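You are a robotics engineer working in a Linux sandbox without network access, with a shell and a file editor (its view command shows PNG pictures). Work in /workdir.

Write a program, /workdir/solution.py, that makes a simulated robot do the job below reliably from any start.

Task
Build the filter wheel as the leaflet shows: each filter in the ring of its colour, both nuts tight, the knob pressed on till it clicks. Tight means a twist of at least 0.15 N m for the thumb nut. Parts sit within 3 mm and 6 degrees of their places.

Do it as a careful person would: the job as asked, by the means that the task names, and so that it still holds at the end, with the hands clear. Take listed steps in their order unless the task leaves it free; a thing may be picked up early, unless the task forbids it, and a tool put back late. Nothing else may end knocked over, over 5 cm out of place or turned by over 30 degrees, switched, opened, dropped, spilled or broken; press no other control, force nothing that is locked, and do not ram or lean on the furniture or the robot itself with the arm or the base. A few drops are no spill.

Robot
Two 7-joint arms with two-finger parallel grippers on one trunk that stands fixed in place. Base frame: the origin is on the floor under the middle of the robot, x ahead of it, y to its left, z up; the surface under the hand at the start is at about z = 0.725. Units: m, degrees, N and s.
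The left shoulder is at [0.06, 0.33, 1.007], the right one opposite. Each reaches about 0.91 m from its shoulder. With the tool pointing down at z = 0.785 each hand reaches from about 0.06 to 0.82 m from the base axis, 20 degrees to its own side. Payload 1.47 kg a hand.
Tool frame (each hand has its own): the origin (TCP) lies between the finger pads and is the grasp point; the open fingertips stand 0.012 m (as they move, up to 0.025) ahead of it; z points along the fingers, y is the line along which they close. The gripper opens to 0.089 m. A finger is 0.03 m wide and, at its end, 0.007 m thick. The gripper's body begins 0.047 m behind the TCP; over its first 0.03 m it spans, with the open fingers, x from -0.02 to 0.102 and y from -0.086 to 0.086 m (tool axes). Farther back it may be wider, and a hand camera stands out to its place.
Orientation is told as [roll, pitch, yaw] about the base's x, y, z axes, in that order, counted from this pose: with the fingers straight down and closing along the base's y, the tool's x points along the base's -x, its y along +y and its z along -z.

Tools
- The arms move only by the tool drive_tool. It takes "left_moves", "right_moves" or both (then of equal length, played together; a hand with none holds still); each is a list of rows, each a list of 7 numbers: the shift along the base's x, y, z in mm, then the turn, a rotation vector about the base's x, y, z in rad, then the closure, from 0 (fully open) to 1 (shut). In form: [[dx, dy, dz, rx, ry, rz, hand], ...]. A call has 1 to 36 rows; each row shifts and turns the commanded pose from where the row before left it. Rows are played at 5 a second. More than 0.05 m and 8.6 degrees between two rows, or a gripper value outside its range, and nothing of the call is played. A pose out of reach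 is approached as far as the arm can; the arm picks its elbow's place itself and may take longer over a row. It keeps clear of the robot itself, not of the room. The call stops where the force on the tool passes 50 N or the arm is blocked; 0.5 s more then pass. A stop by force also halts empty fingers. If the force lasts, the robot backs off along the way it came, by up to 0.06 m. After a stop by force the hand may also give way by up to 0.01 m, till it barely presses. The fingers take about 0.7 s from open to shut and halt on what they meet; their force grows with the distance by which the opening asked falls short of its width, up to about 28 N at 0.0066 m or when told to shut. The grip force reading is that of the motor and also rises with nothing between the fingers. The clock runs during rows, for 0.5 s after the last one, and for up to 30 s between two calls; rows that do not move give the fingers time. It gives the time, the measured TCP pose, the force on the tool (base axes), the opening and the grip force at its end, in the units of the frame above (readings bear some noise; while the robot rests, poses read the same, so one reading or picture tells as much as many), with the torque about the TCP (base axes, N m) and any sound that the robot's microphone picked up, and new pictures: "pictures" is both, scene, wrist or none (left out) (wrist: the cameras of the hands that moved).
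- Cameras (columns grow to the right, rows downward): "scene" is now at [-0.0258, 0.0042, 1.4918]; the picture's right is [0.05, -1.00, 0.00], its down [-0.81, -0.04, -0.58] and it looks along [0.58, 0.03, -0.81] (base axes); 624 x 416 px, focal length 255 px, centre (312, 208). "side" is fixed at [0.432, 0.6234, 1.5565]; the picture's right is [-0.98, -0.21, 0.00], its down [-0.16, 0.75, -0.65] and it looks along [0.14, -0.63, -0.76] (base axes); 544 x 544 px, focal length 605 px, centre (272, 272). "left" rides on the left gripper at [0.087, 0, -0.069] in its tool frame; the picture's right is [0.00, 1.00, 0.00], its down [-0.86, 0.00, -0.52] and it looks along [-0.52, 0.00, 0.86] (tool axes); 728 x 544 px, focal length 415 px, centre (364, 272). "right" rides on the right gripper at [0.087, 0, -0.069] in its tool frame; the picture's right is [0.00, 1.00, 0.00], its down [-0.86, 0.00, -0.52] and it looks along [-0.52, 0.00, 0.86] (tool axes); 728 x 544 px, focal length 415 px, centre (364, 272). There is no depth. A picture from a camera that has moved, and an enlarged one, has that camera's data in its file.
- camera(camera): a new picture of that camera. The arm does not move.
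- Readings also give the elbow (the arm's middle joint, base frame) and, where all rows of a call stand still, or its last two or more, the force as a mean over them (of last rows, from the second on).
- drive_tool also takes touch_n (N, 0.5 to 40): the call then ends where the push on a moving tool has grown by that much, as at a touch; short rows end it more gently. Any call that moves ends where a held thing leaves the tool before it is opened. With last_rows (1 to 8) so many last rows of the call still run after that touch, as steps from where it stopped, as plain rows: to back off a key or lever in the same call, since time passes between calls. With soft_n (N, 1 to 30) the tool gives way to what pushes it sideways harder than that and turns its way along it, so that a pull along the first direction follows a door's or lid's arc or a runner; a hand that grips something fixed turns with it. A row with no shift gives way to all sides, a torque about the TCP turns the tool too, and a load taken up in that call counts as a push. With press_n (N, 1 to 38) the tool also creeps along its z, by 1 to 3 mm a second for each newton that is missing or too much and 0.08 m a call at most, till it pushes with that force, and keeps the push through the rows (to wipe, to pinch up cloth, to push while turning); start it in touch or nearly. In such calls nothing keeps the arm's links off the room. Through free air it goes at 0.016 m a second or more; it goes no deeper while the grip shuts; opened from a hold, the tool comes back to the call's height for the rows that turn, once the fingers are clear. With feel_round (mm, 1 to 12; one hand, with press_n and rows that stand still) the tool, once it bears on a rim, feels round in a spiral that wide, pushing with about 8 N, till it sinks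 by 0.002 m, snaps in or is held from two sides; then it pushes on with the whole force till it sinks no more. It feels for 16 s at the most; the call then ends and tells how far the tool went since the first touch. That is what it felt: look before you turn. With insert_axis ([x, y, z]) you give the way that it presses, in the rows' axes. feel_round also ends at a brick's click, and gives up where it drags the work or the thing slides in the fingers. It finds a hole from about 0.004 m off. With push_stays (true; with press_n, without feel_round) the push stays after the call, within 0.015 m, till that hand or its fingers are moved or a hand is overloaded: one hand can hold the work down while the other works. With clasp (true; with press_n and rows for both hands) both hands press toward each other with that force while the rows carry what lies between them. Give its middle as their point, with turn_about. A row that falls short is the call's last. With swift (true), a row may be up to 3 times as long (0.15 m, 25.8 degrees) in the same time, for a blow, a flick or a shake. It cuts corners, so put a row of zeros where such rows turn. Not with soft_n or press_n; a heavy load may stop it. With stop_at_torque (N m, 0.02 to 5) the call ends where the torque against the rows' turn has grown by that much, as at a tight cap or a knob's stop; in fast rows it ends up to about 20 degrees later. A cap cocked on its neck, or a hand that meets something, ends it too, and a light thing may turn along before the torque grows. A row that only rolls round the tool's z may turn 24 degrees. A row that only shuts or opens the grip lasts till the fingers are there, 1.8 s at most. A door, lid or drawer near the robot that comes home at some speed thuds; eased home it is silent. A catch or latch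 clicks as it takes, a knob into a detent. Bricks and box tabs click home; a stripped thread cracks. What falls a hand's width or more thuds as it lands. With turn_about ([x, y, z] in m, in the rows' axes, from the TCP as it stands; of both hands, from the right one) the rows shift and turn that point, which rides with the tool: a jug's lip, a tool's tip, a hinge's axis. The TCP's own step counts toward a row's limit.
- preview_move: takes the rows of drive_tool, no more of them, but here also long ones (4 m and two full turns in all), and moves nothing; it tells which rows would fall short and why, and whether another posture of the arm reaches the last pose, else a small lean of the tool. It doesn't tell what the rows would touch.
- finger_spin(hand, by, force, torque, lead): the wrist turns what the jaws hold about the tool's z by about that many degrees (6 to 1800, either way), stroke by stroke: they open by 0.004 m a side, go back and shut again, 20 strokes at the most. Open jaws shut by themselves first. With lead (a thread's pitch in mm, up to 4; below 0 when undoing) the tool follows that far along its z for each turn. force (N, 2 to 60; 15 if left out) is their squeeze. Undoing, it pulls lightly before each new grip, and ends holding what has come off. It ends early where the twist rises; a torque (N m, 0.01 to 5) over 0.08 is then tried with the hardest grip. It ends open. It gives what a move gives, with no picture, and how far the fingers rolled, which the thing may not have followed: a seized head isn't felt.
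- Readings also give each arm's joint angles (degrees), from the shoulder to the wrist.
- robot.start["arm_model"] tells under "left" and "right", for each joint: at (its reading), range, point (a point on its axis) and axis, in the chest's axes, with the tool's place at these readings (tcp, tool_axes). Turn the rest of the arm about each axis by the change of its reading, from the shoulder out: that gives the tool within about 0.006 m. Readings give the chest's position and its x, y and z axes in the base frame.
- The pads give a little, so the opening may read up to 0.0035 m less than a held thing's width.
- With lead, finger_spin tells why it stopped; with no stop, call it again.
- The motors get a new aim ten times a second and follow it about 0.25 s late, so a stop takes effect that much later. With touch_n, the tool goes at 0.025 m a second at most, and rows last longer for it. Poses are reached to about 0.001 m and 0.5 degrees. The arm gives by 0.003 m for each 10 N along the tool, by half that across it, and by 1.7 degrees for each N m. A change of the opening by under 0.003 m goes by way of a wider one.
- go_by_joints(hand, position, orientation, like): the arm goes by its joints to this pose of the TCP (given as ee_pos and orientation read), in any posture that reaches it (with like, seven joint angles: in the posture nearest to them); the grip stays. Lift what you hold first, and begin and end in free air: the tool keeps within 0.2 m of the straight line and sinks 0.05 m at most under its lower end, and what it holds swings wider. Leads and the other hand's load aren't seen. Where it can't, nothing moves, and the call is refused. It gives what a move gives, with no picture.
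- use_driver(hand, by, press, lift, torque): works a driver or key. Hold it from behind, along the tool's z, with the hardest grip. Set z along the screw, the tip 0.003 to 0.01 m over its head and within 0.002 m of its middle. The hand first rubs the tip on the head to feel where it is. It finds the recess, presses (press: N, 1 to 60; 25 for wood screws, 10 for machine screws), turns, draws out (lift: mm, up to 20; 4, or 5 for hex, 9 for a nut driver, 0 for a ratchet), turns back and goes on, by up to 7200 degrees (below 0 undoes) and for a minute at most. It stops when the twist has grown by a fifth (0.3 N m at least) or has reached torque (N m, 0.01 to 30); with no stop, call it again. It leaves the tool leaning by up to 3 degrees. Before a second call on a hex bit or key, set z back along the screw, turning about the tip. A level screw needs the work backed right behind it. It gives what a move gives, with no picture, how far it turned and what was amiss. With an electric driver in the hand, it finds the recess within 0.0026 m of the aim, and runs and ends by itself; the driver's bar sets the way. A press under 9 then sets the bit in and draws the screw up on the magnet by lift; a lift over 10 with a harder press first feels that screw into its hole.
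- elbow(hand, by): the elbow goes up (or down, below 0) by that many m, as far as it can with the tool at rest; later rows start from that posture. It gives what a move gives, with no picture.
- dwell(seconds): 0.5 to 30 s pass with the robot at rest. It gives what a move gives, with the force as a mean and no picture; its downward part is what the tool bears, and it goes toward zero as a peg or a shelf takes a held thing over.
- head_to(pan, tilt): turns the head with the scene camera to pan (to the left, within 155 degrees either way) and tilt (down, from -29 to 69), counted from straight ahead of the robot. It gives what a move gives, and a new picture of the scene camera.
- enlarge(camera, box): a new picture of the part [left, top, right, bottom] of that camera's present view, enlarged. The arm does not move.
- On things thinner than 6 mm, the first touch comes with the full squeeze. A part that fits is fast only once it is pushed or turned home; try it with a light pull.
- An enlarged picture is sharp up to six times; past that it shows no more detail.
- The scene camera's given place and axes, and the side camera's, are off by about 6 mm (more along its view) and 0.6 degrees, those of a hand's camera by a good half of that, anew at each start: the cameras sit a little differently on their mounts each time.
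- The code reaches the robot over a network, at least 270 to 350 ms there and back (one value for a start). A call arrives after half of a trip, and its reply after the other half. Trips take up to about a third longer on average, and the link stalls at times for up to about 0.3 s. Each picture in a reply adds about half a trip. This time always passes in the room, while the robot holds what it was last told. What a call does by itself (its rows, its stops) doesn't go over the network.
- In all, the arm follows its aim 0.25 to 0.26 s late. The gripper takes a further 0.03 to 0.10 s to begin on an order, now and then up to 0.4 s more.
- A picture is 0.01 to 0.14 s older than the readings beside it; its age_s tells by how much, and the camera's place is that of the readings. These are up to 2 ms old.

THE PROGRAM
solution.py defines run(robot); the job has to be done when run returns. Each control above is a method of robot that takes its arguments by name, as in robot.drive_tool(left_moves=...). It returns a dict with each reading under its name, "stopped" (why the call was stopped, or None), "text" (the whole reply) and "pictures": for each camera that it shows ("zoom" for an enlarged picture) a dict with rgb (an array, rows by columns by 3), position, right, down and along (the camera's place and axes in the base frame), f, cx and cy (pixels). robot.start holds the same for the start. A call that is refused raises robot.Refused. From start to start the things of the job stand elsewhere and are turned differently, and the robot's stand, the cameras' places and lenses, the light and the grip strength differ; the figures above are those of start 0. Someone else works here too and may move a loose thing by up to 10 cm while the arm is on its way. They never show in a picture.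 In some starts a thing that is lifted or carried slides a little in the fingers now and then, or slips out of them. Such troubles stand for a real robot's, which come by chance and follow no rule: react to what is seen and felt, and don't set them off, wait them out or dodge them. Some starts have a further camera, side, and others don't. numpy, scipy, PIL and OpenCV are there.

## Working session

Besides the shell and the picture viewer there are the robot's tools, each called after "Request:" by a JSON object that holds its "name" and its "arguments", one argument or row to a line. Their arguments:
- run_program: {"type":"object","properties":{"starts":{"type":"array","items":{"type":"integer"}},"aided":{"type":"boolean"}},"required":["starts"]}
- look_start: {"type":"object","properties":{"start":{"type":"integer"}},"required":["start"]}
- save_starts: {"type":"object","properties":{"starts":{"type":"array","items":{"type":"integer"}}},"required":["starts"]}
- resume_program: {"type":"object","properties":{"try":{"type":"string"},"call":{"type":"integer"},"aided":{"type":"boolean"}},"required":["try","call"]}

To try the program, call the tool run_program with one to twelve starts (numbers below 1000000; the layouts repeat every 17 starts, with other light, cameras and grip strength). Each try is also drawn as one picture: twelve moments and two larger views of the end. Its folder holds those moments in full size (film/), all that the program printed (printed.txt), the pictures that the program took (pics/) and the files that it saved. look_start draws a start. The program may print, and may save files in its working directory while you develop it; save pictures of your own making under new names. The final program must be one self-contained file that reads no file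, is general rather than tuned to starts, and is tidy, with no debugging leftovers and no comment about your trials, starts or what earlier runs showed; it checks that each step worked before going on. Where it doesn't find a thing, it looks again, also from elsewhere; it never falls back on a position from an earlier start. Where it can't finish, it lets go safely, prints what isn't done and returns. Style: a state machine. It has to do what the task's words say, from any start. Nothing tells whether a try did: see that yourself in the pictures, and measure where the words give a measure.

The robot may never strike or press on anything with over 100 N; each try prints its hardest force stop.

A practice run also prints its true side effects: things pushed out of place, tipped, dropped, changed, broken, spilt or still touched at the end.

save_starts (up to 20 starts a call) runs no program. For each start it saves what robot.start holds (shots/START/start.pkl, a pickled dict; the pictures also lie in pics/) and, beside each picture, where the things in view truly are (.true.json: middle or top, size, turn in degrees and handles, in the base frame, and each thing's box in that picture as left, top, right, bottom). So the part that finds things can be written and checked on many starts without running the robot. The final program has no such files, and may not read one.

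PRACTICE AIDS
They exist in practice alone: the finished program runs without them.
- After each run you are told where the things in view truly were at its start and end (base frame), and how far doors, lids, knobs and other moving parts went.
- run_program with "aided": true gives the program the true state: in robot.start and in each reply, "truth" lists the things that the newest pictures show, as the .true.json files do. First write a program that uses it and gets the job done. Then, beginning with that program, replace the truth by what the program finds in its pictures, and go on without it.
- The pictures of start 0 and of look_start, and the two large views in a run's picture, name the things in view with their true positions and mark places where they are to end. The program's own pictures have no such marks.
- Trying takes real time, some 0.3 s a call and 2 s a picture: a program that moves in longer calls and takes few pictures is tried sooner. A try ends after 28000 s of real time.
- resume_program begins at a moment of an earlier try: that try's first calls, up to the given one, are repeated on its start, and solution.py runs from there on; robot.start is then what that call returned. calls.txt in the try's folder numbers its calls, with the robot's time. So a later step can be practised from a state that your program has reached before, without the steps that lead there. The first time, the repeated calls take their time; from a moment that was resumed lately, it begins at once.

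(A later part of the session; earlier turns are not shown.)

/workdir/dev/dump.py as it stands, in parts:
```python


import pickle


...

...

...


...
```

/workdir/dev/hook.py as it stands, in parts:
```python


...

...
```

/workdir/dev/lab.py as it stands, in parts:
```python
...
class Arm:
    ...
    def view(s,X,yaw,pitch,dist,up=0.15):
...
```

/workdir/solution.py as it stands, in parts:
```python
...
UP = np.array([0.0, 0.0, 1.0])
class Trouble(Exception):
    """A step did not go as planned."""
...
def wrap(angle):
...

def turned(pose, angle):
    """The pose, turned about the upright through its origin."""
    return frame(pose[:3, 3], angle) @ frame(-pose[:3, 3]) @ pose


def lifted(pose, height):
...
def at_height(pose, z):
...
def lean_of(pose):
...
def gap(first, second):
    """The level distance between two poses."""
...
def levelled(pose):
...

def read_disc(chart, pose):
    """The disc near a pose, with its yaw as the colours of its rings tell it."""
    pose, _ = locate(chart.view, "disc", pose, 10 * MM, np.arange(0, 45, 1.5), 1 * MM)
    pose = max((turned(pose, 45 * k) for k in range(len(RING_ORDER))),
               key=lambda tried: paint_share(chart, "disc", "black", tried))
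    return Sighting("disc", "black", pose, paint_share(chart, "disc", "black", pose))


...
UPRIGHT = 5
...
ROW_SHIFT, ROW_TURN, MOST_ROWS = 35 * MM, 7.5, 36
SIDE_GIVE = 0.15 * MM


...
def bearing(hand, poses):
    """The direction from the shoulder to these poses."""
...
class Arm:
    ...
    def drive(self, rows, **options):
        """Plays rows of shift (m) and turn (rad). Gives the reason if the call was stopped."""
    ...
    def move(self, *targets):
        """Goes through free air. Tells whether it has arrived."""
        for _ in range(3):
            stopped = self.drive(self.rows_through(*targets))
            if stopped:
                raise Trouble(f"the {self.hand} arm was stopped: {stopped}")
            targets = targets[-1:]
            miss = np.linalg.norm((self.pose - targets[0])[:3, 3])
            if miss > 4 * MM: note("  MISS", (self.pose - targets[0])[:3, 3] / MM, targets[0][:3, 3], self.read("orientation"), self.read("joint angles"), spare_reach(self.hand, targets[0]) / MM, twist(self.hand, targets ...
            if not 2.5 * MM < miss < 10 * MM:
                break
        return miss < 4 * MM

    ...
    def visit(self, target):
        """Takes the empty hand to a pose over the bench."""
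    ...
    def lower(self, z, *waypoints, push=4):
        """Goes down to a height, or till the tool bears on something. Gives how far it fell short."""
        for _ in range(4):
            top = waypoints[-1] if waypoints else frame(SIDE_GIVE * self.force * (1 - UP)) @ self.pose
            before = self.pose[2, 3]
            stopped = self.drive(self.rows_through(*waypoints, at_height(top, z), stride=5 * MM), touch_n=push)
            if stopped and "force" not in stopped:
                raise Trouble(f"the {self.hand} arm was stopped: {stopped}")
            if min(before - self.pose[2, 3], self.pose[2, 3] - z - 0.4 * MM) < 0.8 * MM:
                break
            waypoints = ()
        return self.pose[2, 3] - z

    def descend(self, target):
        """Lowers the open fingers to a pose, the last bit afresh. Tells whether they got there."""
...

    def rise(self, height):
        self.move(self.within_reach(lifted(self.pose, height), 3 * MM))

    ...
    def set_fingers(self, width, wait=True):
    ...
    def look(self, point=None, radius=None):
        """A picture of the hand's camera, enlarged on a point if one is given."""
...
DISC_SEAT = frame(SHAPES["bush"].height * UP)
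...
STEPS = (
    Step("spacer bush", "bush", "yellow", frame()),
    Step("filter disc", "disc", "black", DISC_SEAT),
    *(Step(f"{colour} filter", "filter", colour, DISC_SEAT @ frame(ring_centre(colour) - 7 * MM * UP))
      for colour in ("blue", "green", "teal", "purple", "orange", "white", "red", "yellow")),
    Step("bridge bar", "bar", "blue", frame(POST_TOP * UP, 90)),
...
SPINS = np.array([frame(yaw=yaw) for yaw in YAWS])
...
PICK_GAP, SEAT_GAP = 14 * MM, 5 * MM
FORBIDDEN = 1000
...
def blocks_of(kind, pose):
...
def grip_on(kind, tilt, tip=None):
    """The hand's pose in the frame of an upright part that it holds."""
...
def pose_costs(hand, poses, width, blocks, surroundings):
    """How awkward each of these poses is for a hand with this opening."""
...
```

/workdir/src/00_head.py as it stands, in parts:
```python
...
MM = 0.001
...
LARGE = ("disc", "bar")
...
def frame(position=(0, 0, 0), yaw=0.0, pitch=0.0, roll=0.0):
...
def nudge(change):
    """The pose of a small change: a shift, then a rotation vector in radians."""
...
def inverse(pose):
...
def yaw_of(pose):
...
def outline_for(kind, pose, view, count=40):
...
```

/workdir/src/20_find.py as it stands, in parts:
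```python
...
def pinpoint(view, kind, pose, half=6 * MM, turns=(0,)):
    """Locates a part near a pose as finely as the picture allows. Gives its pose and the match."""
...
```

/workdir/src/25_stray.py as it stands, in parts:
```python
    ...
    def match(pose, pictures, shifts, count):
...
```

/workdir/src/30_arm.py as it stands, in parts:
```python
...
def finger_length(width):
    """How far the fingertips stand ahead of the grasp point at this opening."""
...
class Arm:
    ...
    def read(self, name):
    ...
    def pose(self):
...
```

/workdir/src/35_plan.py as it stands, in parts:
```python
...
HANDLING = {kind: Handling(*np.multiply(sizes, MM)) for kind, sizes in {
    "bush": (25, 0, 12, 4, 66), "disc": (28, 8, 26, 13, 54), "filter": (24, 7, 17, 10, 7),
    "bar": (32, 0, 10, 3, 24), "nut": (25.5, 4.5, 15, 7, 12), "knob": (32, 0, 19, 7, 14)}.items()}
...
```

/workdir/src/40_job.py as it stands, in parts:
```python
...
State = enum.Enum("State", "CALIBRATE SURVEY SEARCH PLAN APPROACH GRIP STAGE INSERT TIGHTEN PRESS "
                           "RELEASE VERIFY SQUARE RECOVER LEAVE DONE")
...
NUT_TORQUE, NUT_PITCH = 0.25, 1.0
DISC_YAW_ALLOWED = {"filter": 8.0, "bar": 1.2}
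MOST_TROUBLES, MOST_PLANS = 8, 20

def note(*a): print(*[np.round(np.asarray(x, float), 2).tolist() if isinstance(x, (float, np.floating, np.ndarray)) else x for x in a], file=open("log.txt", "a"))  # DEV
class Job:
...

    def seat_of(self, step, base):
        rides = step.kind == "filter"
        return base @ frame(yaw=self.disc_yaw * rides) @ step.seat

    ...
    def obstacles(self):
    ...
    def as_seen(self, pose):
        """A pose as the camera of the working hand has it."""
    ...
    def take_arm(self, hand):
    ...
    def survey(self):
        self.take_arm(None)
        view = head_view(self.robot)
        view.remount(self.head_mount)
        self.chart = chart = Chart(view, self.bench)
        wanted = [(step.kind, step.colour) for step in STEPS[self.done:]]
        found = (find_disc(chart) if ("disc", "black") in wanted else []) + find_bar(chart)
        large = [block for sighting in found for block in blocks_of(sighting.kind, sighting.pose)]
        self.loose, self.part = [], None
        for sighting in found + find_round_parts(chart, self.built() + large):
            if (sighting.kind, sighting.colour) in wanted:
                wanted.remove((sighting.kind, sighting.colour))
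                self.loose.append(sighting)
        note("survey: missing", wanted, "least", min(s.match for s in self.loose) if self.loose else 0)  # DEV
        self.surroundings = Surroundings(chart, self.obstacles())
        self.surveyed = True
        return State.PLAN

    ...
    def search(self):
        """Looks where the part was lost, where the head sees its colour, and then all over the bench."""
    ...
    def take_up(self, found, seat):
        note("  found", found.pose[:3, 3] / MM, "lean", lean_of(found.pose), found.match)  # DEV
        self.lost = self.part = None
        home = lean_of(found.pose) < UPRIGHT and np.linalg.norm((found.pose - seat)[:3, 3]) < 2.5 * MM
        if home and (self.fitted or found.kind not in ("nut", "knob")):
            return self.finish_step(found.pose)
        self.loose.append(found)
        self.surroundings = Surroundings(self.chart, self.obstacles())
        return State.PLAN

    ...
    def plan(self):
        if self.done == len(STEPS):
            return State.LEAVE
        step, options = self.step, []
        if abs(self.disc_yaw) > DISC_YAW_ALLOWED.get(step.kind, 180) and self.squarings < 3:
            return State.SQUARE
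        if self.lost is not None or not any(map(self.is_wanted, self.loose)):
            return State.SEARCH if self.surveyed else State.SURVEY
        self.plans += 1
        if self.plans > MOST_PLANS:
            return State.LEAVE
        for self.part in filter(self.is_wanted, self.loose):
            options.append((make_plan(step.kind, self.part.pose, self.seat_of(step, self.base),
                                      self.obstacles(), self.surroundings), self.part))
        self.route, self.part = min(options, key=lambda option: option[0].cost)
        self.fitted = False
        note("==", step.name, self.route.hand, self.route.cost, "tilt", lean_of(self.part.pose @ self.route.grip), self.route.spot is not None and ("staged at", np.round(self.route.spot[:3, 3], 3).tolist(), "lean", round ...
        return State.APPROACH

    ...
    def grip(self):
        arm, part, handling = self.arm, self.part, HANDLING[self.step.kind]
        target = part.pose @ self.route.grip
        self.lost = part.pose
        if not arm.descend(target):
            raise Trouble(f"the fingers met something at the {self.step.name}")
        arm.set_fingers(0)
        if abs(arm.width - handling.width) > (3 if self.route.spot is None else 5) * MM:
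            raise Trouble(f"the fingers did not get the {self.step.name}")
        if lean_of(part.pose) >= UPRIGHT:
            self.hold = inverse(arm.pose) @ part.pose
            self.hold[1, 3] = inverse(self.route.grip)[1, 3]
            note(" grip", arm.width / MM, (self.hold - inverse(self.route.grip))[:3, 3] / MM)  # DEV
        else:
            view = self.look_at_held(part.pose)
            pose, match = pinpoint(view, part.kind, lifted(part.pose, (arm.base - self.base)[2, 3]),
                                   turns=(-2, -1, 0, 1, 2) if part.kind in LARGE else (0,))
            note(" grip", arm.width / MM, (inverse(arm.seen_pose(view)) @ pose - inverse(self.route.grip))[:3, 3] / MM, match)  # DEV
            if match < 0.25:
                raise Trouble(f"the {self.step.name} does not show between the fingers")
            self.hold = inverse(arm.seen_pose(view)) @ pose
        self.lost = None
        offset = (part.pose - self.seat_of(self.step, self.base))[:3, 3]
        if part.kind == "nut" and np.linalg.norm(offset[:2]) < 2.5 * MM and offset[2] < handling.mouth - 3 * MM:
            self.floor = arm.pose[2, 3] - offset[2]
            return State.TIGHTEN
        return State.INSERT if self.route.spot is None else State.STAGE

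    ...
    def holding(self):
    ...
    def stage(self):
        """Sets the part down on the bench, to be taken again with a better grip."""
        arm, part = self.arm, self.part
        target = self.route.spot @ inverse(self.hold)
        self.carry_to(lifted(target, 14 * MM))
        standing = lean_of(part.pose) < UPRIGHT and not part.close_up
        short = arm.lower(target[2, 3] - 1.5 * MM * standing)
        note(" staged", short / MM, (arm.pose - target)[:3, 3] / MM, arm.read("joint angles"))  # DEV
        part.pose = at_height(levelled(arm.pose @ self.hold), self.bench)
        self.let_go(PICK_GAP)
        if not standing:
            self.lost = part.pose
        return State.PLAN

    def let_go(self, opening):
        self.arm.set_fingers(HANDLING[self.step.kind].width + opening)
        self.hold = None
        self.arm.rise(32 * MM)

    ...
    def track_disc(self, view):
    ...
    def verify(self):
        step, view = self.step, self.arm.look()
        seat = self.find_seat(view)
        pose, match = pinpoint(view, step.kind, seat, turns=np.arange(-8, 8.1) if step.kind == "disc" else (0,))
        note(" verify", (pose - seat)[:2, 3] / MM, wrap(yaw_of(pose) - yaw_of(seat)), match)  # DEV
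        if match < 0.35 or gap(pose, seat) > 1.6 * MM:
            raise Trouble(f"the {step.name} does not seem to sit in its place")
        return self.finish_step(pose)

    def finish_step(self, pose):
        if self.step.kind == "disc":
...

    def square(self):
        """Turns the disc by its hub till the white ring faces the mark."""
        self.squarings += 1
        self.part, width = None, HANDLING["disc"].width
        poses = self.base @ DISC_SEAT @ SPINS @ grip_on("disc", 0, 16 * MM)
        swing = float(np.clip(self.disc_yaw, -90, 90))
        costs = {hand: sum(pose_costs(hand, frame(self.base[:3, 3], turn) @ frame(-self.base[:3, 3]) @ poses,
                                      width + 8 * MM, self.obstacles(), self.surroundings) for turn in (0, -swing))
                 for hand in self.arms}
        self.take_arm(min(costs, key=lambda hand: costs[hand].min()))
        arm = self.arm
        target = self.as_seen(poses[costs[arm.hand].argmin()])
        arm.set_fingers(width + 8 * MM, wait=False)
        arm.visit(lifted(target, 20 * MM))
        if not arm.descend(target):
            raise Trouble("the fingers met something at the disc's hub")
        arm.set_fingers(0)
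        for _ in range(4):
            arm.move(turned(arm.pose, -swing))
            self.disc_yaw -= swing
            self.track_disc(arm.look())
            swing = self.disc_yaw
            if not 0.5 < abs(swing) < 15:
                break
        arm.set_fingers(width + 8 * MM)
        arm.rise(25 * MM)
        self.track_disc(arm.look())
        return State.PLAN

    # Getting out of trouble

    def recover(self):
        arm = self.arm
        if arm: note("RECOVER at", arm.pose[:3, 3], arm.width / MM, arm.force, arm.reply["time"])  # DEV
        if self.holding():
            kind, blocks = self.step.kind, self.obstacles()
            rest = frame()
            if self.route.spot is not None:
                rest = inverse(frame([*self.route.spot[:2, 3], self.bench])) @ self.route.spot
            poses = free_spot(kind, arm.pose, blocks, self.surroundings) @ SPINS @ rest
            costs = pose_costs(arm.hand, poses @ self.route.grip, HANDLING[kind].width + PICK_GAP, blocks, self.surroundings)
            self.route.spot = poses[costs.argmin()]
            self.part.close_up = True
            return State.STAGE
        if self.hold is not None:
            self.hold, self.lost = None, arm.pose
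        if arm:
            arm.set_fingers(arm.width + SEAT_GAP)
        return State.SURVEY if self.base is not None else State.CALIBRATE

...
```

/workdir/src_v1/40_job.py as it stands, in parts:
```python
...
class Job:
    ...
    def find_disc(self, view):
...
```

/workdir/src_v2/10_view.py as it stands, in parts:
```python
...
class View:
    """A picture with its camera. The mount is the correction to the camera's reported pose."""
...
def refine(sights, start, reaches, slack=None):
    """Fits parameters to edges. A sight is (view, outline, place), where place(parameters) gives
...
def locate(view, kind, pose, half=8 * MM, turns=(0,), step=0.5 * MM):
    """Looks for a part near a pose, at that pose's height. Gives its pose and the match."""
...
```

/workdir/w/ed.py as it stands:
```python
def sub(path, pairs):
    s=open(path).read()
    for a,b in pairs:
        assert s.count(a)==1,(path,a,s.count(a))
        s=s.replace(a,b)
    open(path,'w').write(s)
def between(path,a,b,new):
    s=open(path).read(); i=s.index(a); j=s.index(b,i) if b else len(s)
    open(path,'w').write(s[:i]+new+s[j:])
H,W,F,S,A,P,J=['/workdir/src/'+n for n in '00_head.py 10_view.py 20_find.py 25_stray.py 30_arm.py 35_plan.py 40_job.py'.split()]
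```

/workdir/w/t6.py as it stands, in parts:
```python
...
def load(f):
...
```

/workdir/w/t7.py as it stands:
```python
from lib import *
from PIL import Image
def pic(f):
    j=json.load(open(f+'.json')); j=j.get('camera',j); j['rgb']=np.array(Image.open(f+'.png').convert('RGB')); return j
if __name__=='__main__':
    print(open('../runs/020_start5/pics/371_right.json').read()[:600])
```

```bash
cd /workdir/w; cat > t14.py <<'E'
from t7 import *
import re,ast
LENS=frame([-0.087,0,0.069]); LENS[:3,:3]=np.array([[0,1,0],[0.857,0,0.515],[0.515,0,-0.857]]).T
def events(d):
    L=open(d+'/log.txt').read().split('\n'); mounts={}
    for l in L[:8]:
        m=re.match(r'(left|right) (\[.*?\]) (\[.*?\])',l)
        if m: mounts[m[1]]=np.r_[np.array(eval(m[2]))*MM,np.radians(eval(m[3]))]
    fs=[f[:-5] for f in sorted(glob.glob(d+'/pics/*.json')) if not f.split('/')[-1].startswith('000') and json.load(open(f))['position'][2]<1.3][12:]
    i=0; prev=''
    for l in L:
        if l.startswith('=='):
            name=l[3:]; kind=[k for k in ('bush','disc','filter','bar','nut','knob') if k in name][0]; hand=re.search(r'(left|right) \d',l)[1]
        if l.startswith('  inspect'): i+=3
        elif l.startswith((' seen',' verify')) or 'is not where it was' in l: i+=1
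        elif l.startswith('  disc') and not prev.startswith((' insert','   off','   [')) : i+=1
        elif l.startswith(' insert') or l.startswith(' grip') and not l.endswith(']'):
            yield kind,l,View(pic(fs[i]),mounts[hand]),fs[i]; i+=1
        if not l.startswith('  MISS'): prev=l
def fit(view,kind,pose,dof):
    ray=pose[:3,3]-view.eye; ray/=abs(ray[2])
    turns=np.arange(-3,3.1) if kind in LARGE else (0,)
    p,m=max((pinpoint(view,kind,frame(ray*k*MM)@pose,turns=turns) for k in np.arange(-3,8,1.5)),key=lambda t:t[1])
    for reach in ((1.2,.6) if kind in LARGE else (.4,.3)):
        v,s=refine([(view,outline_for(kind,p,view,60),lambda v,b=p:b@nudge(v))],np.zeros(6),(reach*MM,),np.array([5*MM]*3+[dof,dof,.2 if kind in LARGE else 1e-4])); p=p@nudge(v)
    return p,m,s
if __name__=='__main__':
  for d in sys.argv[1:]:
    for kind,l,v,f in events(d):
        hand=v.reported@inverse(LENS)
        if l.startswith(' grip'):
            c=hand[:3,3]-finger_length(HANDLING[kind].width)*hand[:3,2]; p0=frame([*c[:2],.7248],yaw_of(hand))
            if kind in LARGE: p0=locate(v,kind,p0,6*MM,np.arange(0,45 if kind=='disc' else 1,1.5))[0]
            e=p0; h0=None
        else: e=hand@h0[0]
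        R=[fit(v,kind,e,dof) for dof in (1e-4,.1)]; H_=[inverse(hand)@r[0] for r in R]
        if h0 is None: h0=H_; b=(R[0][0]-p0)[2,3]*1e3; continue
        print(d[-2:],kind,l[:36],'bias %.1f'%b,(H_[0]-h0[0])[:3,3]*1e3,'%.2f %.2f'%R[0][1:],'| 6dof',(H_[1]-h0[1])[:3,3]*1e3,np.degrees((H_[1]-h0[1])[:2,2]).round(1))
E
python3 t14.py ../runs/022_start2 ../runs/022_start6; grep -h "slid" ../runs/022_start*/log.txt | python3 -c "
import sys,re
for l in sys.stdin:
    v=eval(re.search(r'\[.*\]',l)[0])
    if max(map(abs,v))>0.7: print(l.strip())"
```

```text
t2 bush  insert 0 slid [0.0, -0.01, 0.0] 0.4 bias 0.0 [ 0.11  0.   -0.12] 0.59 0.80 | 6dof [ 0.18  0.01 -0.17] [-0.1 -0. ]
t2 disc  insert 0 slid [0.77, -2.83, -0.0] 0 bias 0.1 [-0.67  0.06 -2.89] 0.57 0.72 | 6dof [-0.67  0.06 -2.9 ] [-0.   0.1]
t2 disc  insert 1 slid [0.23, -2.97, -0.0] 0 bias 0.1 [-0.68  0.05 -2.9 ] 0.59 0.73 | 6dof [-0.71  0.05 -2.9 ] [0.1 0.1]
t2 disc  insert 2 slid [0.22, -2.85, -0.0] 0 bias 0.1 [-0.66  0.05 -2.93] 0.59 0.71 | 6dof [-0.73  0.06 -2.88] [0.2 0. ]
t2 disc  insert 3 slid [0.47, -2.97, -0.0] 0 bias 0.1 [-0.66  0.09 -2.89] 0.58 0.75 | 6dof [-0.71  0.09 -2.85] [ 0.2 -0. ]
t2 disc  insert 0 slid [-0.01, 0.02, 0.0] 0. bias -1.5 [-0.01 -0.   -0.02] 0.59 0.63 | 6dof [-0.01 -0.    0.  ] [ 0. -0.]
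t2 filter  insert 0 slid [0.09, -0.14, -0.0] 0 bias -2.9 [ 1.64  0.5  -1.66] 0.57 0.40 | 6dof [ 1.75  0.33 -1.62] [-1.1  0.6]
t2 filter  insert 0 slid [-0.22, 0.53, -0.0] 0 bias 0.1 [ 1.29 -0.02 -0.92] 0.63 0.55 | 6dof [ 1.51 -0.06 -1.26] [0.4 0.1]
t2 filter  insert 0 slid [-0.17, 0.11, -0.0] 0 bias -1.5 [ 1.76 -0.01 -1.2 ] 0.67 0.49 | 6dof [ 1.85 -0.06 -1.51] [0.7 0.2]
t2 filter  insert 0 slid [-0.41, -0.66, -0.0]  bias -4.2 [-2.06  0.41  2.49] 0.66 0.51 | 6dof [-1.69  0.47  1.8 ] [ 0.2 -0.4]
t2 filter  insert 0 slid [-0.05, 0.01, -0.0] 0 bias -1.5 [ 2.5  -0.05 -1.9 ] 0.50 0.45 | 6dof [ 2.4  -0.13 -1.79] [-0.3  0.3]
t2 filter  insert 0 slid [0.72, 0.03, 0.0] 0.5 bias -2.9 [-0.13  0.03  0.12] 0.59 0.52 | 6dof [-0.48 -0.01  0.42] [0.2 0.2]
t2 filter  insert 0 slid [-0.12, -0.06, 0.0] 0 bias -1.3 [ 2.05 -0.22 -1.64] 0.64 0.56 | 6dof [ 1.92 -0.01 -1.6 ] [ 0.5 -0.7]
t2 filter  insert 0 slid [-0.54, -0.17, -0.0]  bias -1.9 [ 1.5  -0.09 -1.18] 0.69 0.52 | 6dof [ 1.15 -0.19 -1.02] [1.  0.5]
t2 bar  insert 0 slid [-0.13, 0.03, -0.0] 0 bias -0.1 [ 0.01  0.01 -0.05] 0.71 0.76 | 6dof [ 0.03  0.04 -0.06] [-0.  -0.2]
t2 bar  insert 1 slid [-0.41, -0.02, 0.0] 0 bias -0.1 [-0.59  0.04  0.37] 0.56 0.41 | 6dof [ 0.05  0.16 -0.01] [-1.9 -1.2]
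t2 nut  insert 0 slid [-0.22, 0.22, 0.0] 0. bias 0.3 [ 0.89  0.06 -0.28] 0.70 0.48 | 6dof [ 0.61  0.17 -0.6 ] [ 1.9 -0.4]
t2 nut  insert 1 slid [-0.05, -0.1, 0.0] 0. bias 0.3 [ 1.07 -0.   -0.7 ] 0.68 0.49 | 6dof [ 0.6   0.23 -0.69] [ 1.5 -0.9]
t2 nut  insert 0 slid [0.07, 0.25, -0.0] 0. bias -2.2 [-1.64  0.09  0.83] 0.73 0.57 | 6dof [-1.31  0.05  1.11] [-2.1  0. ]
t2 nut  insert 1 slid [-0.03, 0.2, 0.0] 0.6 bias -2.2 [ 1.43 -0.52 -2.07] 0.74 0.38 | 6dof [ 2.81 -0.19 -2.43] [-3.1 -1.5]
t2 knob  insert 0 slid [-0.03, -0.06, 0.0] 0 bias -1.3 [ 0.31 -0.03 -0.22] 0.47 0.56 | 6dof [ 0.44 -0.03 -0.32] [-0.1  0. ]
t6 bush  insert 0 slid [0.07, 0.03, 0.0] 0.5 bias 0.1 [-0.03 -0.   -0.04] 0.72 0.76 | 6dof [-0.05 -0.03 -0.02] [-0.   0.1]
t6 disc  insert 0 slid [2.99, -1.65, 0.01] 0 bias 0.2 [-0.22 -0.02 -4.2 ] 0.64 0.63 | 6dof [-0.32 -0.03 -4.18] [0.3 0.1]
t6 disc  insert 1 slid [2.98, -1.45, -0.02]  bias 0.2 [-0.67  0.03 -3.06] 0.60 0.38 | 6dof [-1.39 -0.03 -4.05] [3.1 0.1]
t6 disc  insert 2 slid [2.5, -1.16, 0.02] 0. bias 0.2 [-1.39  0.04 -2.47] 0.57 0.28 | 6dof [-1.42 -0.02 -2.42] [0.5 0.6]
t6 disc  insert 3 slid [2.64, -1.27, -0.01]  bias 0.2 [-2.17 -0.33 -1.92] 0.54 0.20 | 6dof [-1.82 -0.21 -2.29] [1.4 1.1]
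t6 disc  insert 0 slid [0.0, 0.01, 0.0] 0.62 bias 0.1 [ 0.01  0.   -0.01] 0.67 0.78 | 6dof [ 0.01  0.   -0.01] [-0. -0.]
t6 filter  insert 0 slid [0.15, 0.58, 0.0] 0.5 bias -1.7 [ 2.03 -0.02 -1.92] 0.66 0.56 | 6dof [ 1.99 -0.01 -2.  ] [ 0.5 -0.1]
t6 filter  insert 0 slid [-0.54, -0.03, -0.0]  bias -1.1 [ 3.71  0.18 -3.99] 0.67 0.38 | 6dof [ 3.64  0.09 -3.85] [-0.2  0.4]
t6 filter  insert 0 slid [-0.42, -0.58, -0.0]  bias -2.1 [ 2.88  0.15 -2.68] 0.68 0.35 | 6dof [ 2.8   0.16 -2.71] [ 0.2 -0.1]
t6 filter  insert 0 slid [-0.54, -0.54, -0.0]  bias -3.0 [ 0.88 -0.21 -0.96] 0.66 0.37 | 6dof [ 0.88 -0.11 -1.01] [ 0.3 -0.3]
t6 filter  insert 0 slid [-0.08, 0.07, -0.0] 0 bias -1.3 [-0.49 -0.05  0.68] 0.68 0.60 | 6dof [ 0.19  0.03 -0.15] [-0.1 -0.1]
t6 filter  insert 0 slid [0.0, -0.02, -0.0] 0. bias -0.3 [ 0.9   0.11 -1.17] 0.57 0.60 | 6dof [ 0.76 -0.08 -1.28] [0.8 0.7]
t6 filter  insert 1 slid [0.0, -0.03, 0.0] 0.5 bias -0.3 [ 0.17 -0.03 -0.22] 0.62 0.65 | 6dof [ 0.4  -0.08 -0.76] [0.6 0.2]
t6 filter  insert 0 slid [0.07, 0.15, -0.0] 0. bias -2.0 [ 3.44 -0.52 -3.95] 0.64 0.45 | 6dof [ 3.84 -0.54 -4.21] [-0.4  0.1]
t6 filter  insert 0 slid [-0.14, 0.53, -0.0] 0 bias -1.1 [-0.12  0.06  0.32] 0.66 0.64 | 6dof [-0.05 -0.03  0.27] [-0.   0.2]
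t6 bar  insert 0 slid [0.04, 0.01, 0.0] 0.6 bias 0.0 [-0.05 -0.    0.01] 0.71 0.84 | 6dof [-0.    0.11 -0.01] [-0.  -0.9]
t6 nut  insert 0 slid [0.01, 0.0, 0.0] 0.56 bias 0.7 [ 0.05  0.04 -0.76] 0.68 0.68 | 6dof [ 0.29  0.02 -0.66] [-1.2  0. ]
t6 nut  insert 0 slid [-0.12, 0.29, -0.0] 0 bias -0.6 [ 1.9  -0.11 -1.6 ] 0.76 0.52 | 6dof [ 1.22 -0.3  -1.42] [1.8 0.8]
t6 knob  insert 0 slid [-4.16, 2.14, -0.01]  bias 0.5 [0.67 0.06 3.16] 0.55 0.61 | 6dof [ 0.37 -0.09  3.27] [0.6 0.4]
t6 knob  insert 0 slid [-0.07, 0.05, -0.0] 0 bias -1.1 [-2.13 -0.22  1.54] 0.59 0.67 | 6dof [-2.15 -0.37  1.65] [-0.2  0.4]
insert 0 slid [-0.71, -0.02, 0.0] 0.62
insert 0 slid [0.77, -2.83, -0.0] 0.61
insert 1 slid [0.23, -2.97, -0.0] 0.61
insert 2 slid [0.22, -2.85, -0.0] 0.61
insert 3 slid [0.47, -2.97, -0.0] 0.61
insert 0 slid [0.72, 0.03, 0.0] 0.5
insert 0 slid [2.99, -1.65, 0.01] 0.54
insert 1 slid [2.98, -1.45, -0.02] 0.49
insert 2 slid [2.5, -1.16, 0.02] 0.45
insert 3 slid [2.64, -1.27, -0.01] 0.45
insert 0 slid [-4.16, 2.14, -0.01] 0.44
insert 1 slid [0.73, -0.0, 0.0] 0.57
insert 0 slid [0.93, -0.31, 0.0] 0.59
insert 0 slid [-0.1, 0.72, -0.0] 0.55
insert 1 slid [-0.14, 0.71, -0.0] 0.55
insert 2 slid [-0.1, 0.72, 0.0] 0.56
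insert 0 slid [1.61, -0.84, -0.01] 0.57
```

```bash
cd /workdir; grep -v "unfold\|lump" runs/022_start9/log.txt | grep -B8 -A6 "TROUBLE verify" | cut -c1-170; echo; grep -h -B1 -A3 "slid \[1.61" runs/022_start*/log.txt; for s in 2 5 6 8 9 10 11 12; do awk -v s=$s '/^==/{n=$2" "$3" "$4" "$5} /^ insert [1-3]/{print s,n,"|",p} /^   off/{p=$0}' runs/022_start$s/log.txt; done | cut -c1-140; grep -h " verify" runs/022_start*/log.txt | python3 -c "
import sys,re,numpy as np
A=np.array([[np.hypot(*eval(re.search(r'\[.*\]',l)[0])),float(l.split()[-1])] for l in sys.stdin]); print(np.percentile(A,[0,2,10,50,90,98,100],axis=0).T)"; grep -h "== " runs/022_start*/log.txt | grep -c staged;  grep -h "spin" runs/022_start*/log.txt | grep -v STOP| awk '{printf "%s/%s ", $2,$3} /twist/{printf "| "}'; echo; grep -h -B3 -A3 "press 12" runs/022_start*/log.txt | grep "off\|press 30\|snap'"
```

```text
== blue filter left 0.38 tilt 0.0  197.3
 seen [-0.17, 0.62] 0.75
 grip 23.7 [-0.16, 0.48, -0.03] 0.67
 insert 0 slid [-0.39, 0.55, 0.0] 0.45
  disc [0.39, -0.19] -0.04 0.24 0.61
   off [0.08, 1.09, 14.36] short -0.04 [0.6, 0.5, 1.0]
  disc [0.15, -0.68] 0.85 0.42 0.61
 verify [-0.2, -0.0] -0.0 0.33
TROUBLE verify: the blue filter does not seem to sit in its place
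RECOVER at [0.58, 0.12, 0.82] 28.9 [-0.6, 0.0, -0.6] 217.4
survey: missing [('filter', 'blue')] least 0.63
  inspect 2 left [0.58, 0.13]
  found [587.1, 124.47, 749.98] lean 5.65 0.66
== blue filter left 4.28 tilt 7.05 ('staged at', [0.53, 0.01, 0.725], 'lean', 0, 'hand', 5) 251.9
 grip 24.7 [0.23, 0.0, 0.02]

 grip 25.4 [-0.44, 0.62, 1.05] 0.61
 insert 0 slid [1.61, -0.84, -0.01] 0.57
   off [1.93, -0.54, 19.9] short 7.7 [-0.5, 0.3, 1.2]
 spin 5.8 1080.0 
 spin 5.1 1080.0 
2 filter disc left 0.04 |    off [0.15, -2.37, 60.23] short 54.83 [-0.3, -0.7, 0.7]
2 filter disc left 0.04 |    off [-1.31, 0.43, 56.77] short 56.97 [-0.3, 0.2, -0.8]
2 filter disc left 0.04 |    off [-0.3, 0.57, 59.5] short 2.9 [0.4, -2.5, 0.0]
2 bridge bar left 0.15 |    off [0.07, -0.5, 30.73] short 18.53 [-1.4, -3.0, -1.3]
2 left thumb nut left |    off [0.76, 0.07, 19.58] short 11.48 [-1.0, -0.2, 0.1]
2 right thumb nut right |    off [-0.56, 1.76, 19.92] short 11.92 [-0.5, -0.2, 0.1]
5 purple filter right 0.7 |    off [-0.01, 0.05, 13.66] short 4.56 [-2.8, -1.7, 2.3]
5 bridge bar left 0.32 |    off [0.73, -0.36, 32.14] short 19.84 [-1.5, 0.0, -1.7]
5 left thumb nut left |    off [-0.48, -1.29, 17.6] short 11.2 [-0.4, 0.3, -0.7]
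6 filter disc left 0.04 |    off [2.35, -0.81, 60.84] short 42.64 [3.7, -2.2, -1.5]
6 filter disc left 0.04 |    off [-0.41, -0.02, 56.68] short 39.88 [4.9, -2.7, -3.1]
6 filter disc left 0.04 |    off [-0.31, 1.36, 58.81] short 42.31 [4.3, -2.2, -1.6]
6 white filter left 0.66 |    off [-1.92, 0.11, 13.65] short 4.85 [-0.8, 0.1, 1.8]
8 green filter left 0.36 |    off [-2.3, 2.01, 12.8] short 4.4 [-0.4, 0.0, 1.4]
8 teal filter left 1.39 |    off [-1.43, 0.89, 14.07] short 3.37 [-0.5, 1.1, 0.8]
8 yellow filter left 1.37 |    off [-1.4, -0.41, 14.41] short 2.51 [-1.4, -2.1, 2.5]
8 left thumb nut left |    off [0.37, 1.19, 20.33] short 12.33 [0.4, 0.2, 1.3]
8 left thumb nut left |    off [-0.35, -0.45, 14.49] short 11.69 [0.6, -0.7, 0.1]
9 green filter left 0.44 |    off [-0.74, 0.52, 14.38] short 3.58 [-1.1, -0.6, 0.4]
9 green filter left 0.44 |    off [0.49, 0.59, 10.25] short 3.75 [-1.1, -0.2, 0.8]
9 green filter left 0.44 |    off [0.42, 0.34, 10.46] short 3.96 [-0.8, 1.1, -0.2]
10 green filter right 0.76 |    off [-2.45, 1.14, 14.36] short 5.36 [-0.5, -0.1, 0.5]
10 knob left 0.12 tilt |    off [1.57, 1.78, 19.55] short 12.85 [-1.3, 0.7, 0.5]
11 blue filter left 0.37 |    off [-2.05, 1.07, 14.12] short 4.82 [-0.7, -0.9, 1.2]
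11 blue filter left 0.37 |    off [0.94, -0.55, 10.05] short 4.05 [-0.3, 0.4, 0.5]
12 blue filter left 0.75 |    off [-0.71, -0.05, 13.0] short 5.1 [0.3, -0.4, 0.4]
12 green filter right 0.35 |    off [1.43, 1.27, 12.8] short 4.2 [-1.2, 0.1, 1.0]
12 purple filter right 0.66 |    off [0.13, 0.82, 13.15] short 4.25 [-0.6, -1.5, 0.2]
12 orange filter right 0.38 |    off [-1.34, -0.8, 14.21] short 3.51 [-0.3, -0.6, -0.1]
12 bridge bar left 0.14 |    off [-2.15, -1.7, 29.97] short 11.27 [-4.1, 0.4, -1.0]
7
2.41/1070.0 0.31/900.0 -0.19/229.0 | 2.56/1080.0 0.56/900.0 0.26/223.0 | 2.97/1080.0 1.07/900.0 1.27/184.0 | 3.81/1080.0 2.21/1080.0 2.01/11.0 | 2.45/1080.0 0.45/890.0 -0.25/184.0 | 2.43/1070.0 0.63/900.0 0.63/230.0 | 2.9/1080.0 0.6/900.0 0.4/230.0 | 2.64/1090.0 -0.16/900.0 -0.26/201.0 | 3.28/1070.0 0.58/900.0 0.38/209.0 | 2.48/1080.0 0.48/900.0 -0.72/230.0 | 3.23/1070.0 1.43/1080.0 1.03/21.0 | 3.94/1080.0 1.04/1080.0 0.74/12.0 | 3.48/1090.0 1.68/900.0 0.68/226.0 | 3.82/1080.0 1.92/900.0 1.82/229.0 | 2.35/1090.0 -0.35/1070.0 -0.45/11.0 | 5.8/1080.0 5.1/1080.0 5.0/11.0 | 
   [291 drive_tool] {'heard': 'snap'}
   off [0.61, -1.13, 15.26] short 0.16 [2.0, 0.6, 3.1]
 press 30 0.16 [2.0, 0.6, 3.1] snap
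   [315 drive_tool] {'heard': 'snap'}
   off [-1.12, 0.64, 20.13] short 0.73 [-1.5, 2.1, 2.5]
 press 30 0.73 [-1.5, 2.1, 2.5] snap
   [310 drive_tool] {'heard': 'snap'}
   off [-0.19, 0.72, 19.31] short 0.01 [-1.8, -0.7, -0.8]
 press 30 0.01 [-1.8, -0.7, -0.8] snap
   [320 drive_tool] {'heard': 'snap'}
   off [-0.83, 0.27, 22.33] short 0.53 [-1.7, -2.8, 2.7]
 press 30 0.53 [-1.7, -2.8, 2.7] snap
   [325 drive_tool] {'heard': 'snap'}
   off [0.12, 0.0, 20.32] short 0.42 [3.2, 1.8, 0.8]
 press 30 0.42 [3.2, 1.8, 0.8] snap
   off [-4.7, 4.45, 21.03] short 10.63 [0.2, 0.3, 0.2]
 press 30 -0.37 [0.7, 0.8, 26.2] 
   [457 drive_tool] {'heard': 'snap'}
   off [-0.71, 0.43, 20.65] short 0.85 [1.8, -2.3, 0.3]
 press 30 0.85 [1.8, -2.3, 0.3] snap
   [341 drive_tool] {'heard': 'snap'}
   off [-1.72, 1.84, 20.67] short 0.57 [-0.9, 0.2, -0.1]
 press 30 0.57 [-0.9, 0.2, -0.1] snap
   [356 drive_tool] {'heard': 'snap'}
   off [0.77, 0.04, 20.69] short 0.59 [0.3, -1.9, 1.8]
 press 30 0.59 [0.3, -1.9, 1.8] snapTraceback (most recent call last):
  File "<string>", line 3, in <module>
    A=np.array([[np.hypot(*eval(re.search(r'\[.*\]',l)[0])),float(l.split()[-1])] for l in sys.stdin]); print(np.percentile(A,[0,2,10,50,90,98,100],axis=0).T)
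                                ~~~~~~~~~~~~~~~~~~~~~~^^^
TypeError: 'NoneType' object is not subscriptable
```

```bash
cd /workdir; cat > w/e1.py <<'E'
exec(open('/workdir/w/ed.py').read())
sub(A,[("SIDE_GIVE = 0.15 * MM\n","GIVE = np.array([0.15, 0.15, 0.3]) * MM  # how far the arm gives to each newton\n"),
("frame(SIDE_GIVE * self.force * (1 - UP))","frame(GIVE * self.force * (1 - UP))"),
("if not 2.5 * MM < miss < 10 * MM:","if not 2.5 * MM < miss < 40 * MM:"),
('''    def rise(self, height):
''','''    def unload(self):
        """Backs off till the tool bears on next to nothing."""
        for _ in range(4):
            if np.linalg.norm(self.force) > 6:
                self.drive([[*np.clip(GIVE * self.force, -10 * MM, 10 * MM), 0, 0, 0]])

    def rise(self, height):
''')])
sub(F,[('''def read_disc(chart, pose):''','''def read_disc(chart, pose, half=10 * MM):'''),('locate(chart.view, "disc", pose, 10 * MM,','locate(chart.view, "disc", pose, half,')])
sub(J,[('''DISC_YAW_ALLOWED = {"filter": 8.0, "bar": 1.2}
''','''DISC_YAW_ALLOWED = {"filter": 8.0, "bar": 1.2, "end": 2.2}
SLIDE_ALLOWED = 1.4 * MM
'''),
('''        wanted = [(step.kind, step.colour) for step in STEPS[self.done:]]
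''','''        if self.has_fitted("disc"):
            disc = read_disc(chart, self.base @ DISC_SEAT, 1 * MM)
            yaw = wrap(yaw_of(disc.pose) - yaw_of(self.base))
            note("  head disc", yaw, self.disc_yaw, disc.match)  # DEV
            if disc.match > 0.45 and abs(wrap(yaw - self.disc_yaw)) > 6:
                self.disc_yaw = yaw
        wanted = [(step.kind, step.colour) for step in STEPS[self.done:]]
'''),
('''(find_disc(chart) if ("disc", "black") in wanted else [])''','''([] if self.has_fitted("disc") else find_disc(chart))'''),
('''    def seat_of(self, step, base):''','''    def has_fitted(self, kind):
        return any(step.kind == kind for step in STEPS[:self.done])

    def seat_of(self, step, base):'''),
('''        home = lean_of(found.pose) < UPRIGHT and np.linalg.norm((found.pose - seat)[:3, 3]) < 2.5 * MM
''','''        offset = (found.pose - seat)[:3, 3]
        home = lean_of(found.pose) < 9 and np.linalg.norm(offset[:2]) < 2.8 * MM and abs(offset[2]) < 2 * MM
'''),
('''        if self.done == len(STEPS):
            return State.LEAVE
        step, options = self.step, []
        if abs(self.disc_yaw) > DISC_YAW_ALLOWED.get(step.kind, 180) and self.squarings < 3:
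            return State.SQUARE
''','''        coming = self.step.kind if self.done < len(STEPS) else "end"
        if abs(self.disc_yaw) > DISC_YAW_ALLOWED.get(coming, 180) and self.squarings < 3:
            return State.SQUARE
        if coming == "end":
            return State.LEAVE
        step, options = self.step, []
'''),
('''        standing = lean_of(part.pose) < UPRIGHT and not part.close_up
        short = arm.lower(target[2, 3] - 1.5 * MM * standing)
''','''        standing = lean_of(part.pose) < UPRIGHT
        short = arm.lower(target[2, 3] - 5 * MM * standing)
'''),
('''        part.pose = at_height(levelled(arm.pose @ self.hold), self.bench)
''','''        part.pose, part.close_up = at_height(levelled(arm.pose @ self.hold), self.bench), False
'''),
('''    def let_go(self, opening):
''','''    def let_go(self, opening):
        self.arm.unload()
'''),
('''            if match < 0.25:
                raise Trouble(f"the {step.name} has shifted in the fingers")
''','''            if match < 0.25 or gap(held, expected) > SLIDE_ALLOWED:
                raise Trouble(f"the {step.name} has slid in the fingers")
'''),
('''        return self.finish_step(pose)

''','''        if step is STEPS[-1]:
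            self.track_disc(view)
        return self.finish_step(pose)

'''),
('''        if self.holding():
            kind, blocks''','''        if arm:
            arm.unload()
        if self.holding():
            arm.rise(15 * MM)
            kind, blocks'''),
('''            self.part.close_up = True
''',''),
])
between(J,"    def square(self):","    # Getting out of trouble",'''    def square(self):
        """Turns the disc till the white ring faces the mark: by its hub, or by a filter once the
        bar covers the hub."""
        self.squarings += 1
        self.part = None
        kind, tip, opening, most = ("filter", None, SEAT_GAP, 20) if self.has_fitted("bar") else ("disc", 16 * MM, 8 * MM, 90)
        width, swing = HANDLING[kind].width + opening, np.clip(self.disc_yaw, -most, most)
        poses = np.concatenate([self.seat_of(step, self.base) @ SPINS @ grip_on(kind, 0, tip)
                                for step in STEPS if step.kind == kind])
        swung = turned(poses, -swing, self.base)
        costs = {hand: pose_costs(hand, poses, width, self.obstacles(), self.surroundings)
                 + pose_costs(hand, swung, width, blocks_of("base", self.base), self.surroundings)
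                 for hand in self.arms}
        hand = min(costs, key=lambda hand: costs[hand].min())
        note("SQUARE", kind, hand, self.disc_yaw, costs[hand].min())  # DEV
        if costs[hand].min() >= FORBIDDEN:
            raise Trouble("no hand can turn the disc")
        self.take_arm(hand)
        arm = self.arm
        target = self.as_seen(poses[costs[hand].argmin()])
        arm.set_fingers(width, wait=False)
        arm.visit(lifted(target, 30 * MM))
        if not arm.descend(target):
            raise Trouble("the fingers met something at the disc")
        arm.set_fingers(0)
        for _ in range(4):
            arm.move(turned(arm.pose, -swing, arm.base))
            self.disc_yaw -= swing
            self.track_disc(arm.look())
            swing = self.disc_yaw
            if not 0.5 < abs(swing) < 10:
                break
        arm.set_fingers(width)
        arm.rise(30 * MM)
        self.track_disc(arm.look())
        return State.PLAN

''')
sub(H,[('''def turned(pose, angle):
    """The pose, turned about the upright through its origin."""
    return frame(pose[:3, 3], angle) @ frame(-pose[:3, 3]) @ pose
''','''def turned(pose, angle, pivot=None):
    """The pose, turned about the upright through its own origin or through a pivot's."""
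    centre = (pose if pivot is None else pivot)[:3, 3]
    return frame(centre, angle) @ frame(-centre) @ pose
''')])
E
python3 w/e1.py; ./build.sh dev/dump.py; cp solution.py w/sol_dev.py; tail -3 runs/022_start10/calls.txt; cat > w/torq.py <<'E'


def run(robot):
    arm = Arm(robot, "left"); arm.closure = 0.0
    def nuts(r): return [(t["centre"], t.get("turn", t.get("yaw"))) if 0 else t for t in r["truth"] if t["name"] == "thumb nut"]
    T = nuts(robot.camera(camera="scene")); print(T[0])
    for t in T:
        c = np.array(t.get("middle", t.get("centre")))
        p = frame(c - [0, 0, 0.008], bearing("left", frame(c)) + 180) @ grip_on("nut", 0)
        arm.set_fingers(0.036, wait=False); arm.visit(lifted(p, 0.03)); print(arm.descend(p)); arm.set_fingers(0)
        for tq in (0.1, 0.08, 0.06, 0.05):
            s = arm.drive([[0, 0, 0, 0, 0, -np.radians(0.15)]] * 36, stop_at_torque=tq)
            r = robot.dwell(seconds=1)
            print(s[:50], r["left_wrist_torque"], r["left_orientation"], [[v for k, v in n.items() if "turn" in k or "yaw" in k] for n in nuts(robot.camera(camera="left"))])
        arm.set_fingers(0.034); arm.rise(0.03)
E
cat src/[0-3]*.py dev/hook.py > solution.py; grep "^def note" src/40_job.py >> solution.py; cat w/torq.py >> solution.py
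```

```text
1837 solution.py
294 826.3 s drive_tool
295 826.6 s camera
296 832.1 s drive_tool
```

Request:
{"name": "resume_program", "arguments": {
  "try": "022_start10",
  "call": 296,
  "aided": true
}}

```text
start 10: the program ran to its end; ended at 889 s after 41 calls; force stops 0; side effects: none; picture: runs/023_start10/film.png
truly, at the start (base frame, m): spacer bush middle [0.482, -0.118, 0.731], turned 109.0 degrees; filter disc middle [0.633, 0.271, 0.738], turned 28.0 degrees; purple filter middle [0.761, -0.119, 0.734], turned 134.0 degrees; blue filter middle [0.607, -0.289, 0.734], turned -2.0 degrees; teal filter middle [0.572, -0.111, 0.734], turned 120.0 degrees; green filter middle [0.616, -0.357, 0.734], turned -32.0 degrees; yellow filter middle [0.688, 0.144, 0.734], turned -55.0 degrees; orange filter middle [0.5, -0.243, 0.734], turned 158.0 degrees; red filter middle [0.768, -0.292, 0.734], turned 18.0 degrees; white filter middle [0.401, -0.141, 0.734], turned 121.0 degrees; bridge bar middle [0.416, 0.156, 0.73], turned -131.0 degrees; thumb nut middle [0.696, -0.109, 0.733], turned -145.0 degrees; thumb nut middle [0.764, 0.196, 0.733], turned 0.0 degrees; wheel knob middle [0.561, 0.148, 0.735], turned -78.0 degrees; clamp washer middle [0.555, -0.425, 0.729], turned -90.0 degrees
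truly, at the end (base frame, m): spacer bush middle [0.635, 0.021, 0.743], turned 103.0 degrees; filter disc middle [0.635, 0.02, 0.762], turned -90.0 degrees; purple filter middle [0.604, -0.012, 0.759], turned 67.0 degrees; blue filter middle [0.635, -0.025, 0.759], turned 77.0 degrees; teal filter middle [0.661, -0.155, 0.734], turned 126.0 degrees; green filter middle [0.68, 0.021, 0.759], turned 57.0 degrees; yellow filter middle [0.667, 0.052, 0.759], turned -10.0 degrees; orange filter middle [0.635, 0.065, 0.759], turned -128.0 degrees; red filter middle [0.603, 0.051, 0.763], turned 58.0 degrees; white filter middle [0.59, 0.02, 0.759], turned 119.0 degrees; bridge bar middle [0.635, 0.02, 0.784], turned -90.0 degrees; thumb nut middle [0.635, -0.056, 0.797], turned 132.0 degrees; thumb nut middle [0.635, 0.096, 0.797], turned -91.0 degrees; wheel knob middle [0.635, 0.02, 0.799], turned -43.0 degrees; filter wheel leaflet middle [0.929, 0.021, 0.858], turned -90.0 degrees; clamp washer middle [0.555, -0.425, 0.729], turned -90.0 degrees
{'name': 'thumb nut', 'centre': [0.635, -0.056, 0.797], 'size': [0.026, 0.025, 0.016], 'yaw': 131.0, 'tilt': 0, 'foot_top_z': [0.789, 0.805]}
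True
 [-0.11, 0.03, -0.01] [-0.2, 0.0, 140.3] [[131.0], [-91.0]]
 [-0.02, -0.04, -0.09] [-0.2, 0.0, 134.8] [[132.0], [-91.0]]
stopped in row 13 (left hand): the torque grew by  [0.04, -0.03, -0.04] [-0.2, -0.1, 133.2] [[132.0], [-91.0]]
stopped in row 5 (left hand): the torque grew by t [0.06, 0.06, -0.06] [-0.2, 0.0, 132.9] [[132.0], [-91.0]]
True
stopped in row 2 (left hand): the torque grew by t [-0.02, -0.02, 0.06] [-0.1, -0.1, 158.5] [[132.0], [-91.0]]
stopped in row 4 (left hand): the torque grew by t [-0.05, 0.02, 0.05] [-0.1, -0.1, 158.5] [[132.0], [-91.0]]
stopped in row 4 (left hand): the torque grew by t [0.01, -0.02, 0.02] [-0.1, -0.1, 158.6] [[132.0], [-91.0]]
stopped in row 4 (left hand): the torque grew by t [-0.04, -0.01, 0.02] [0.0, -0.1, 158.7] [[132.0], [-91.0]]
```

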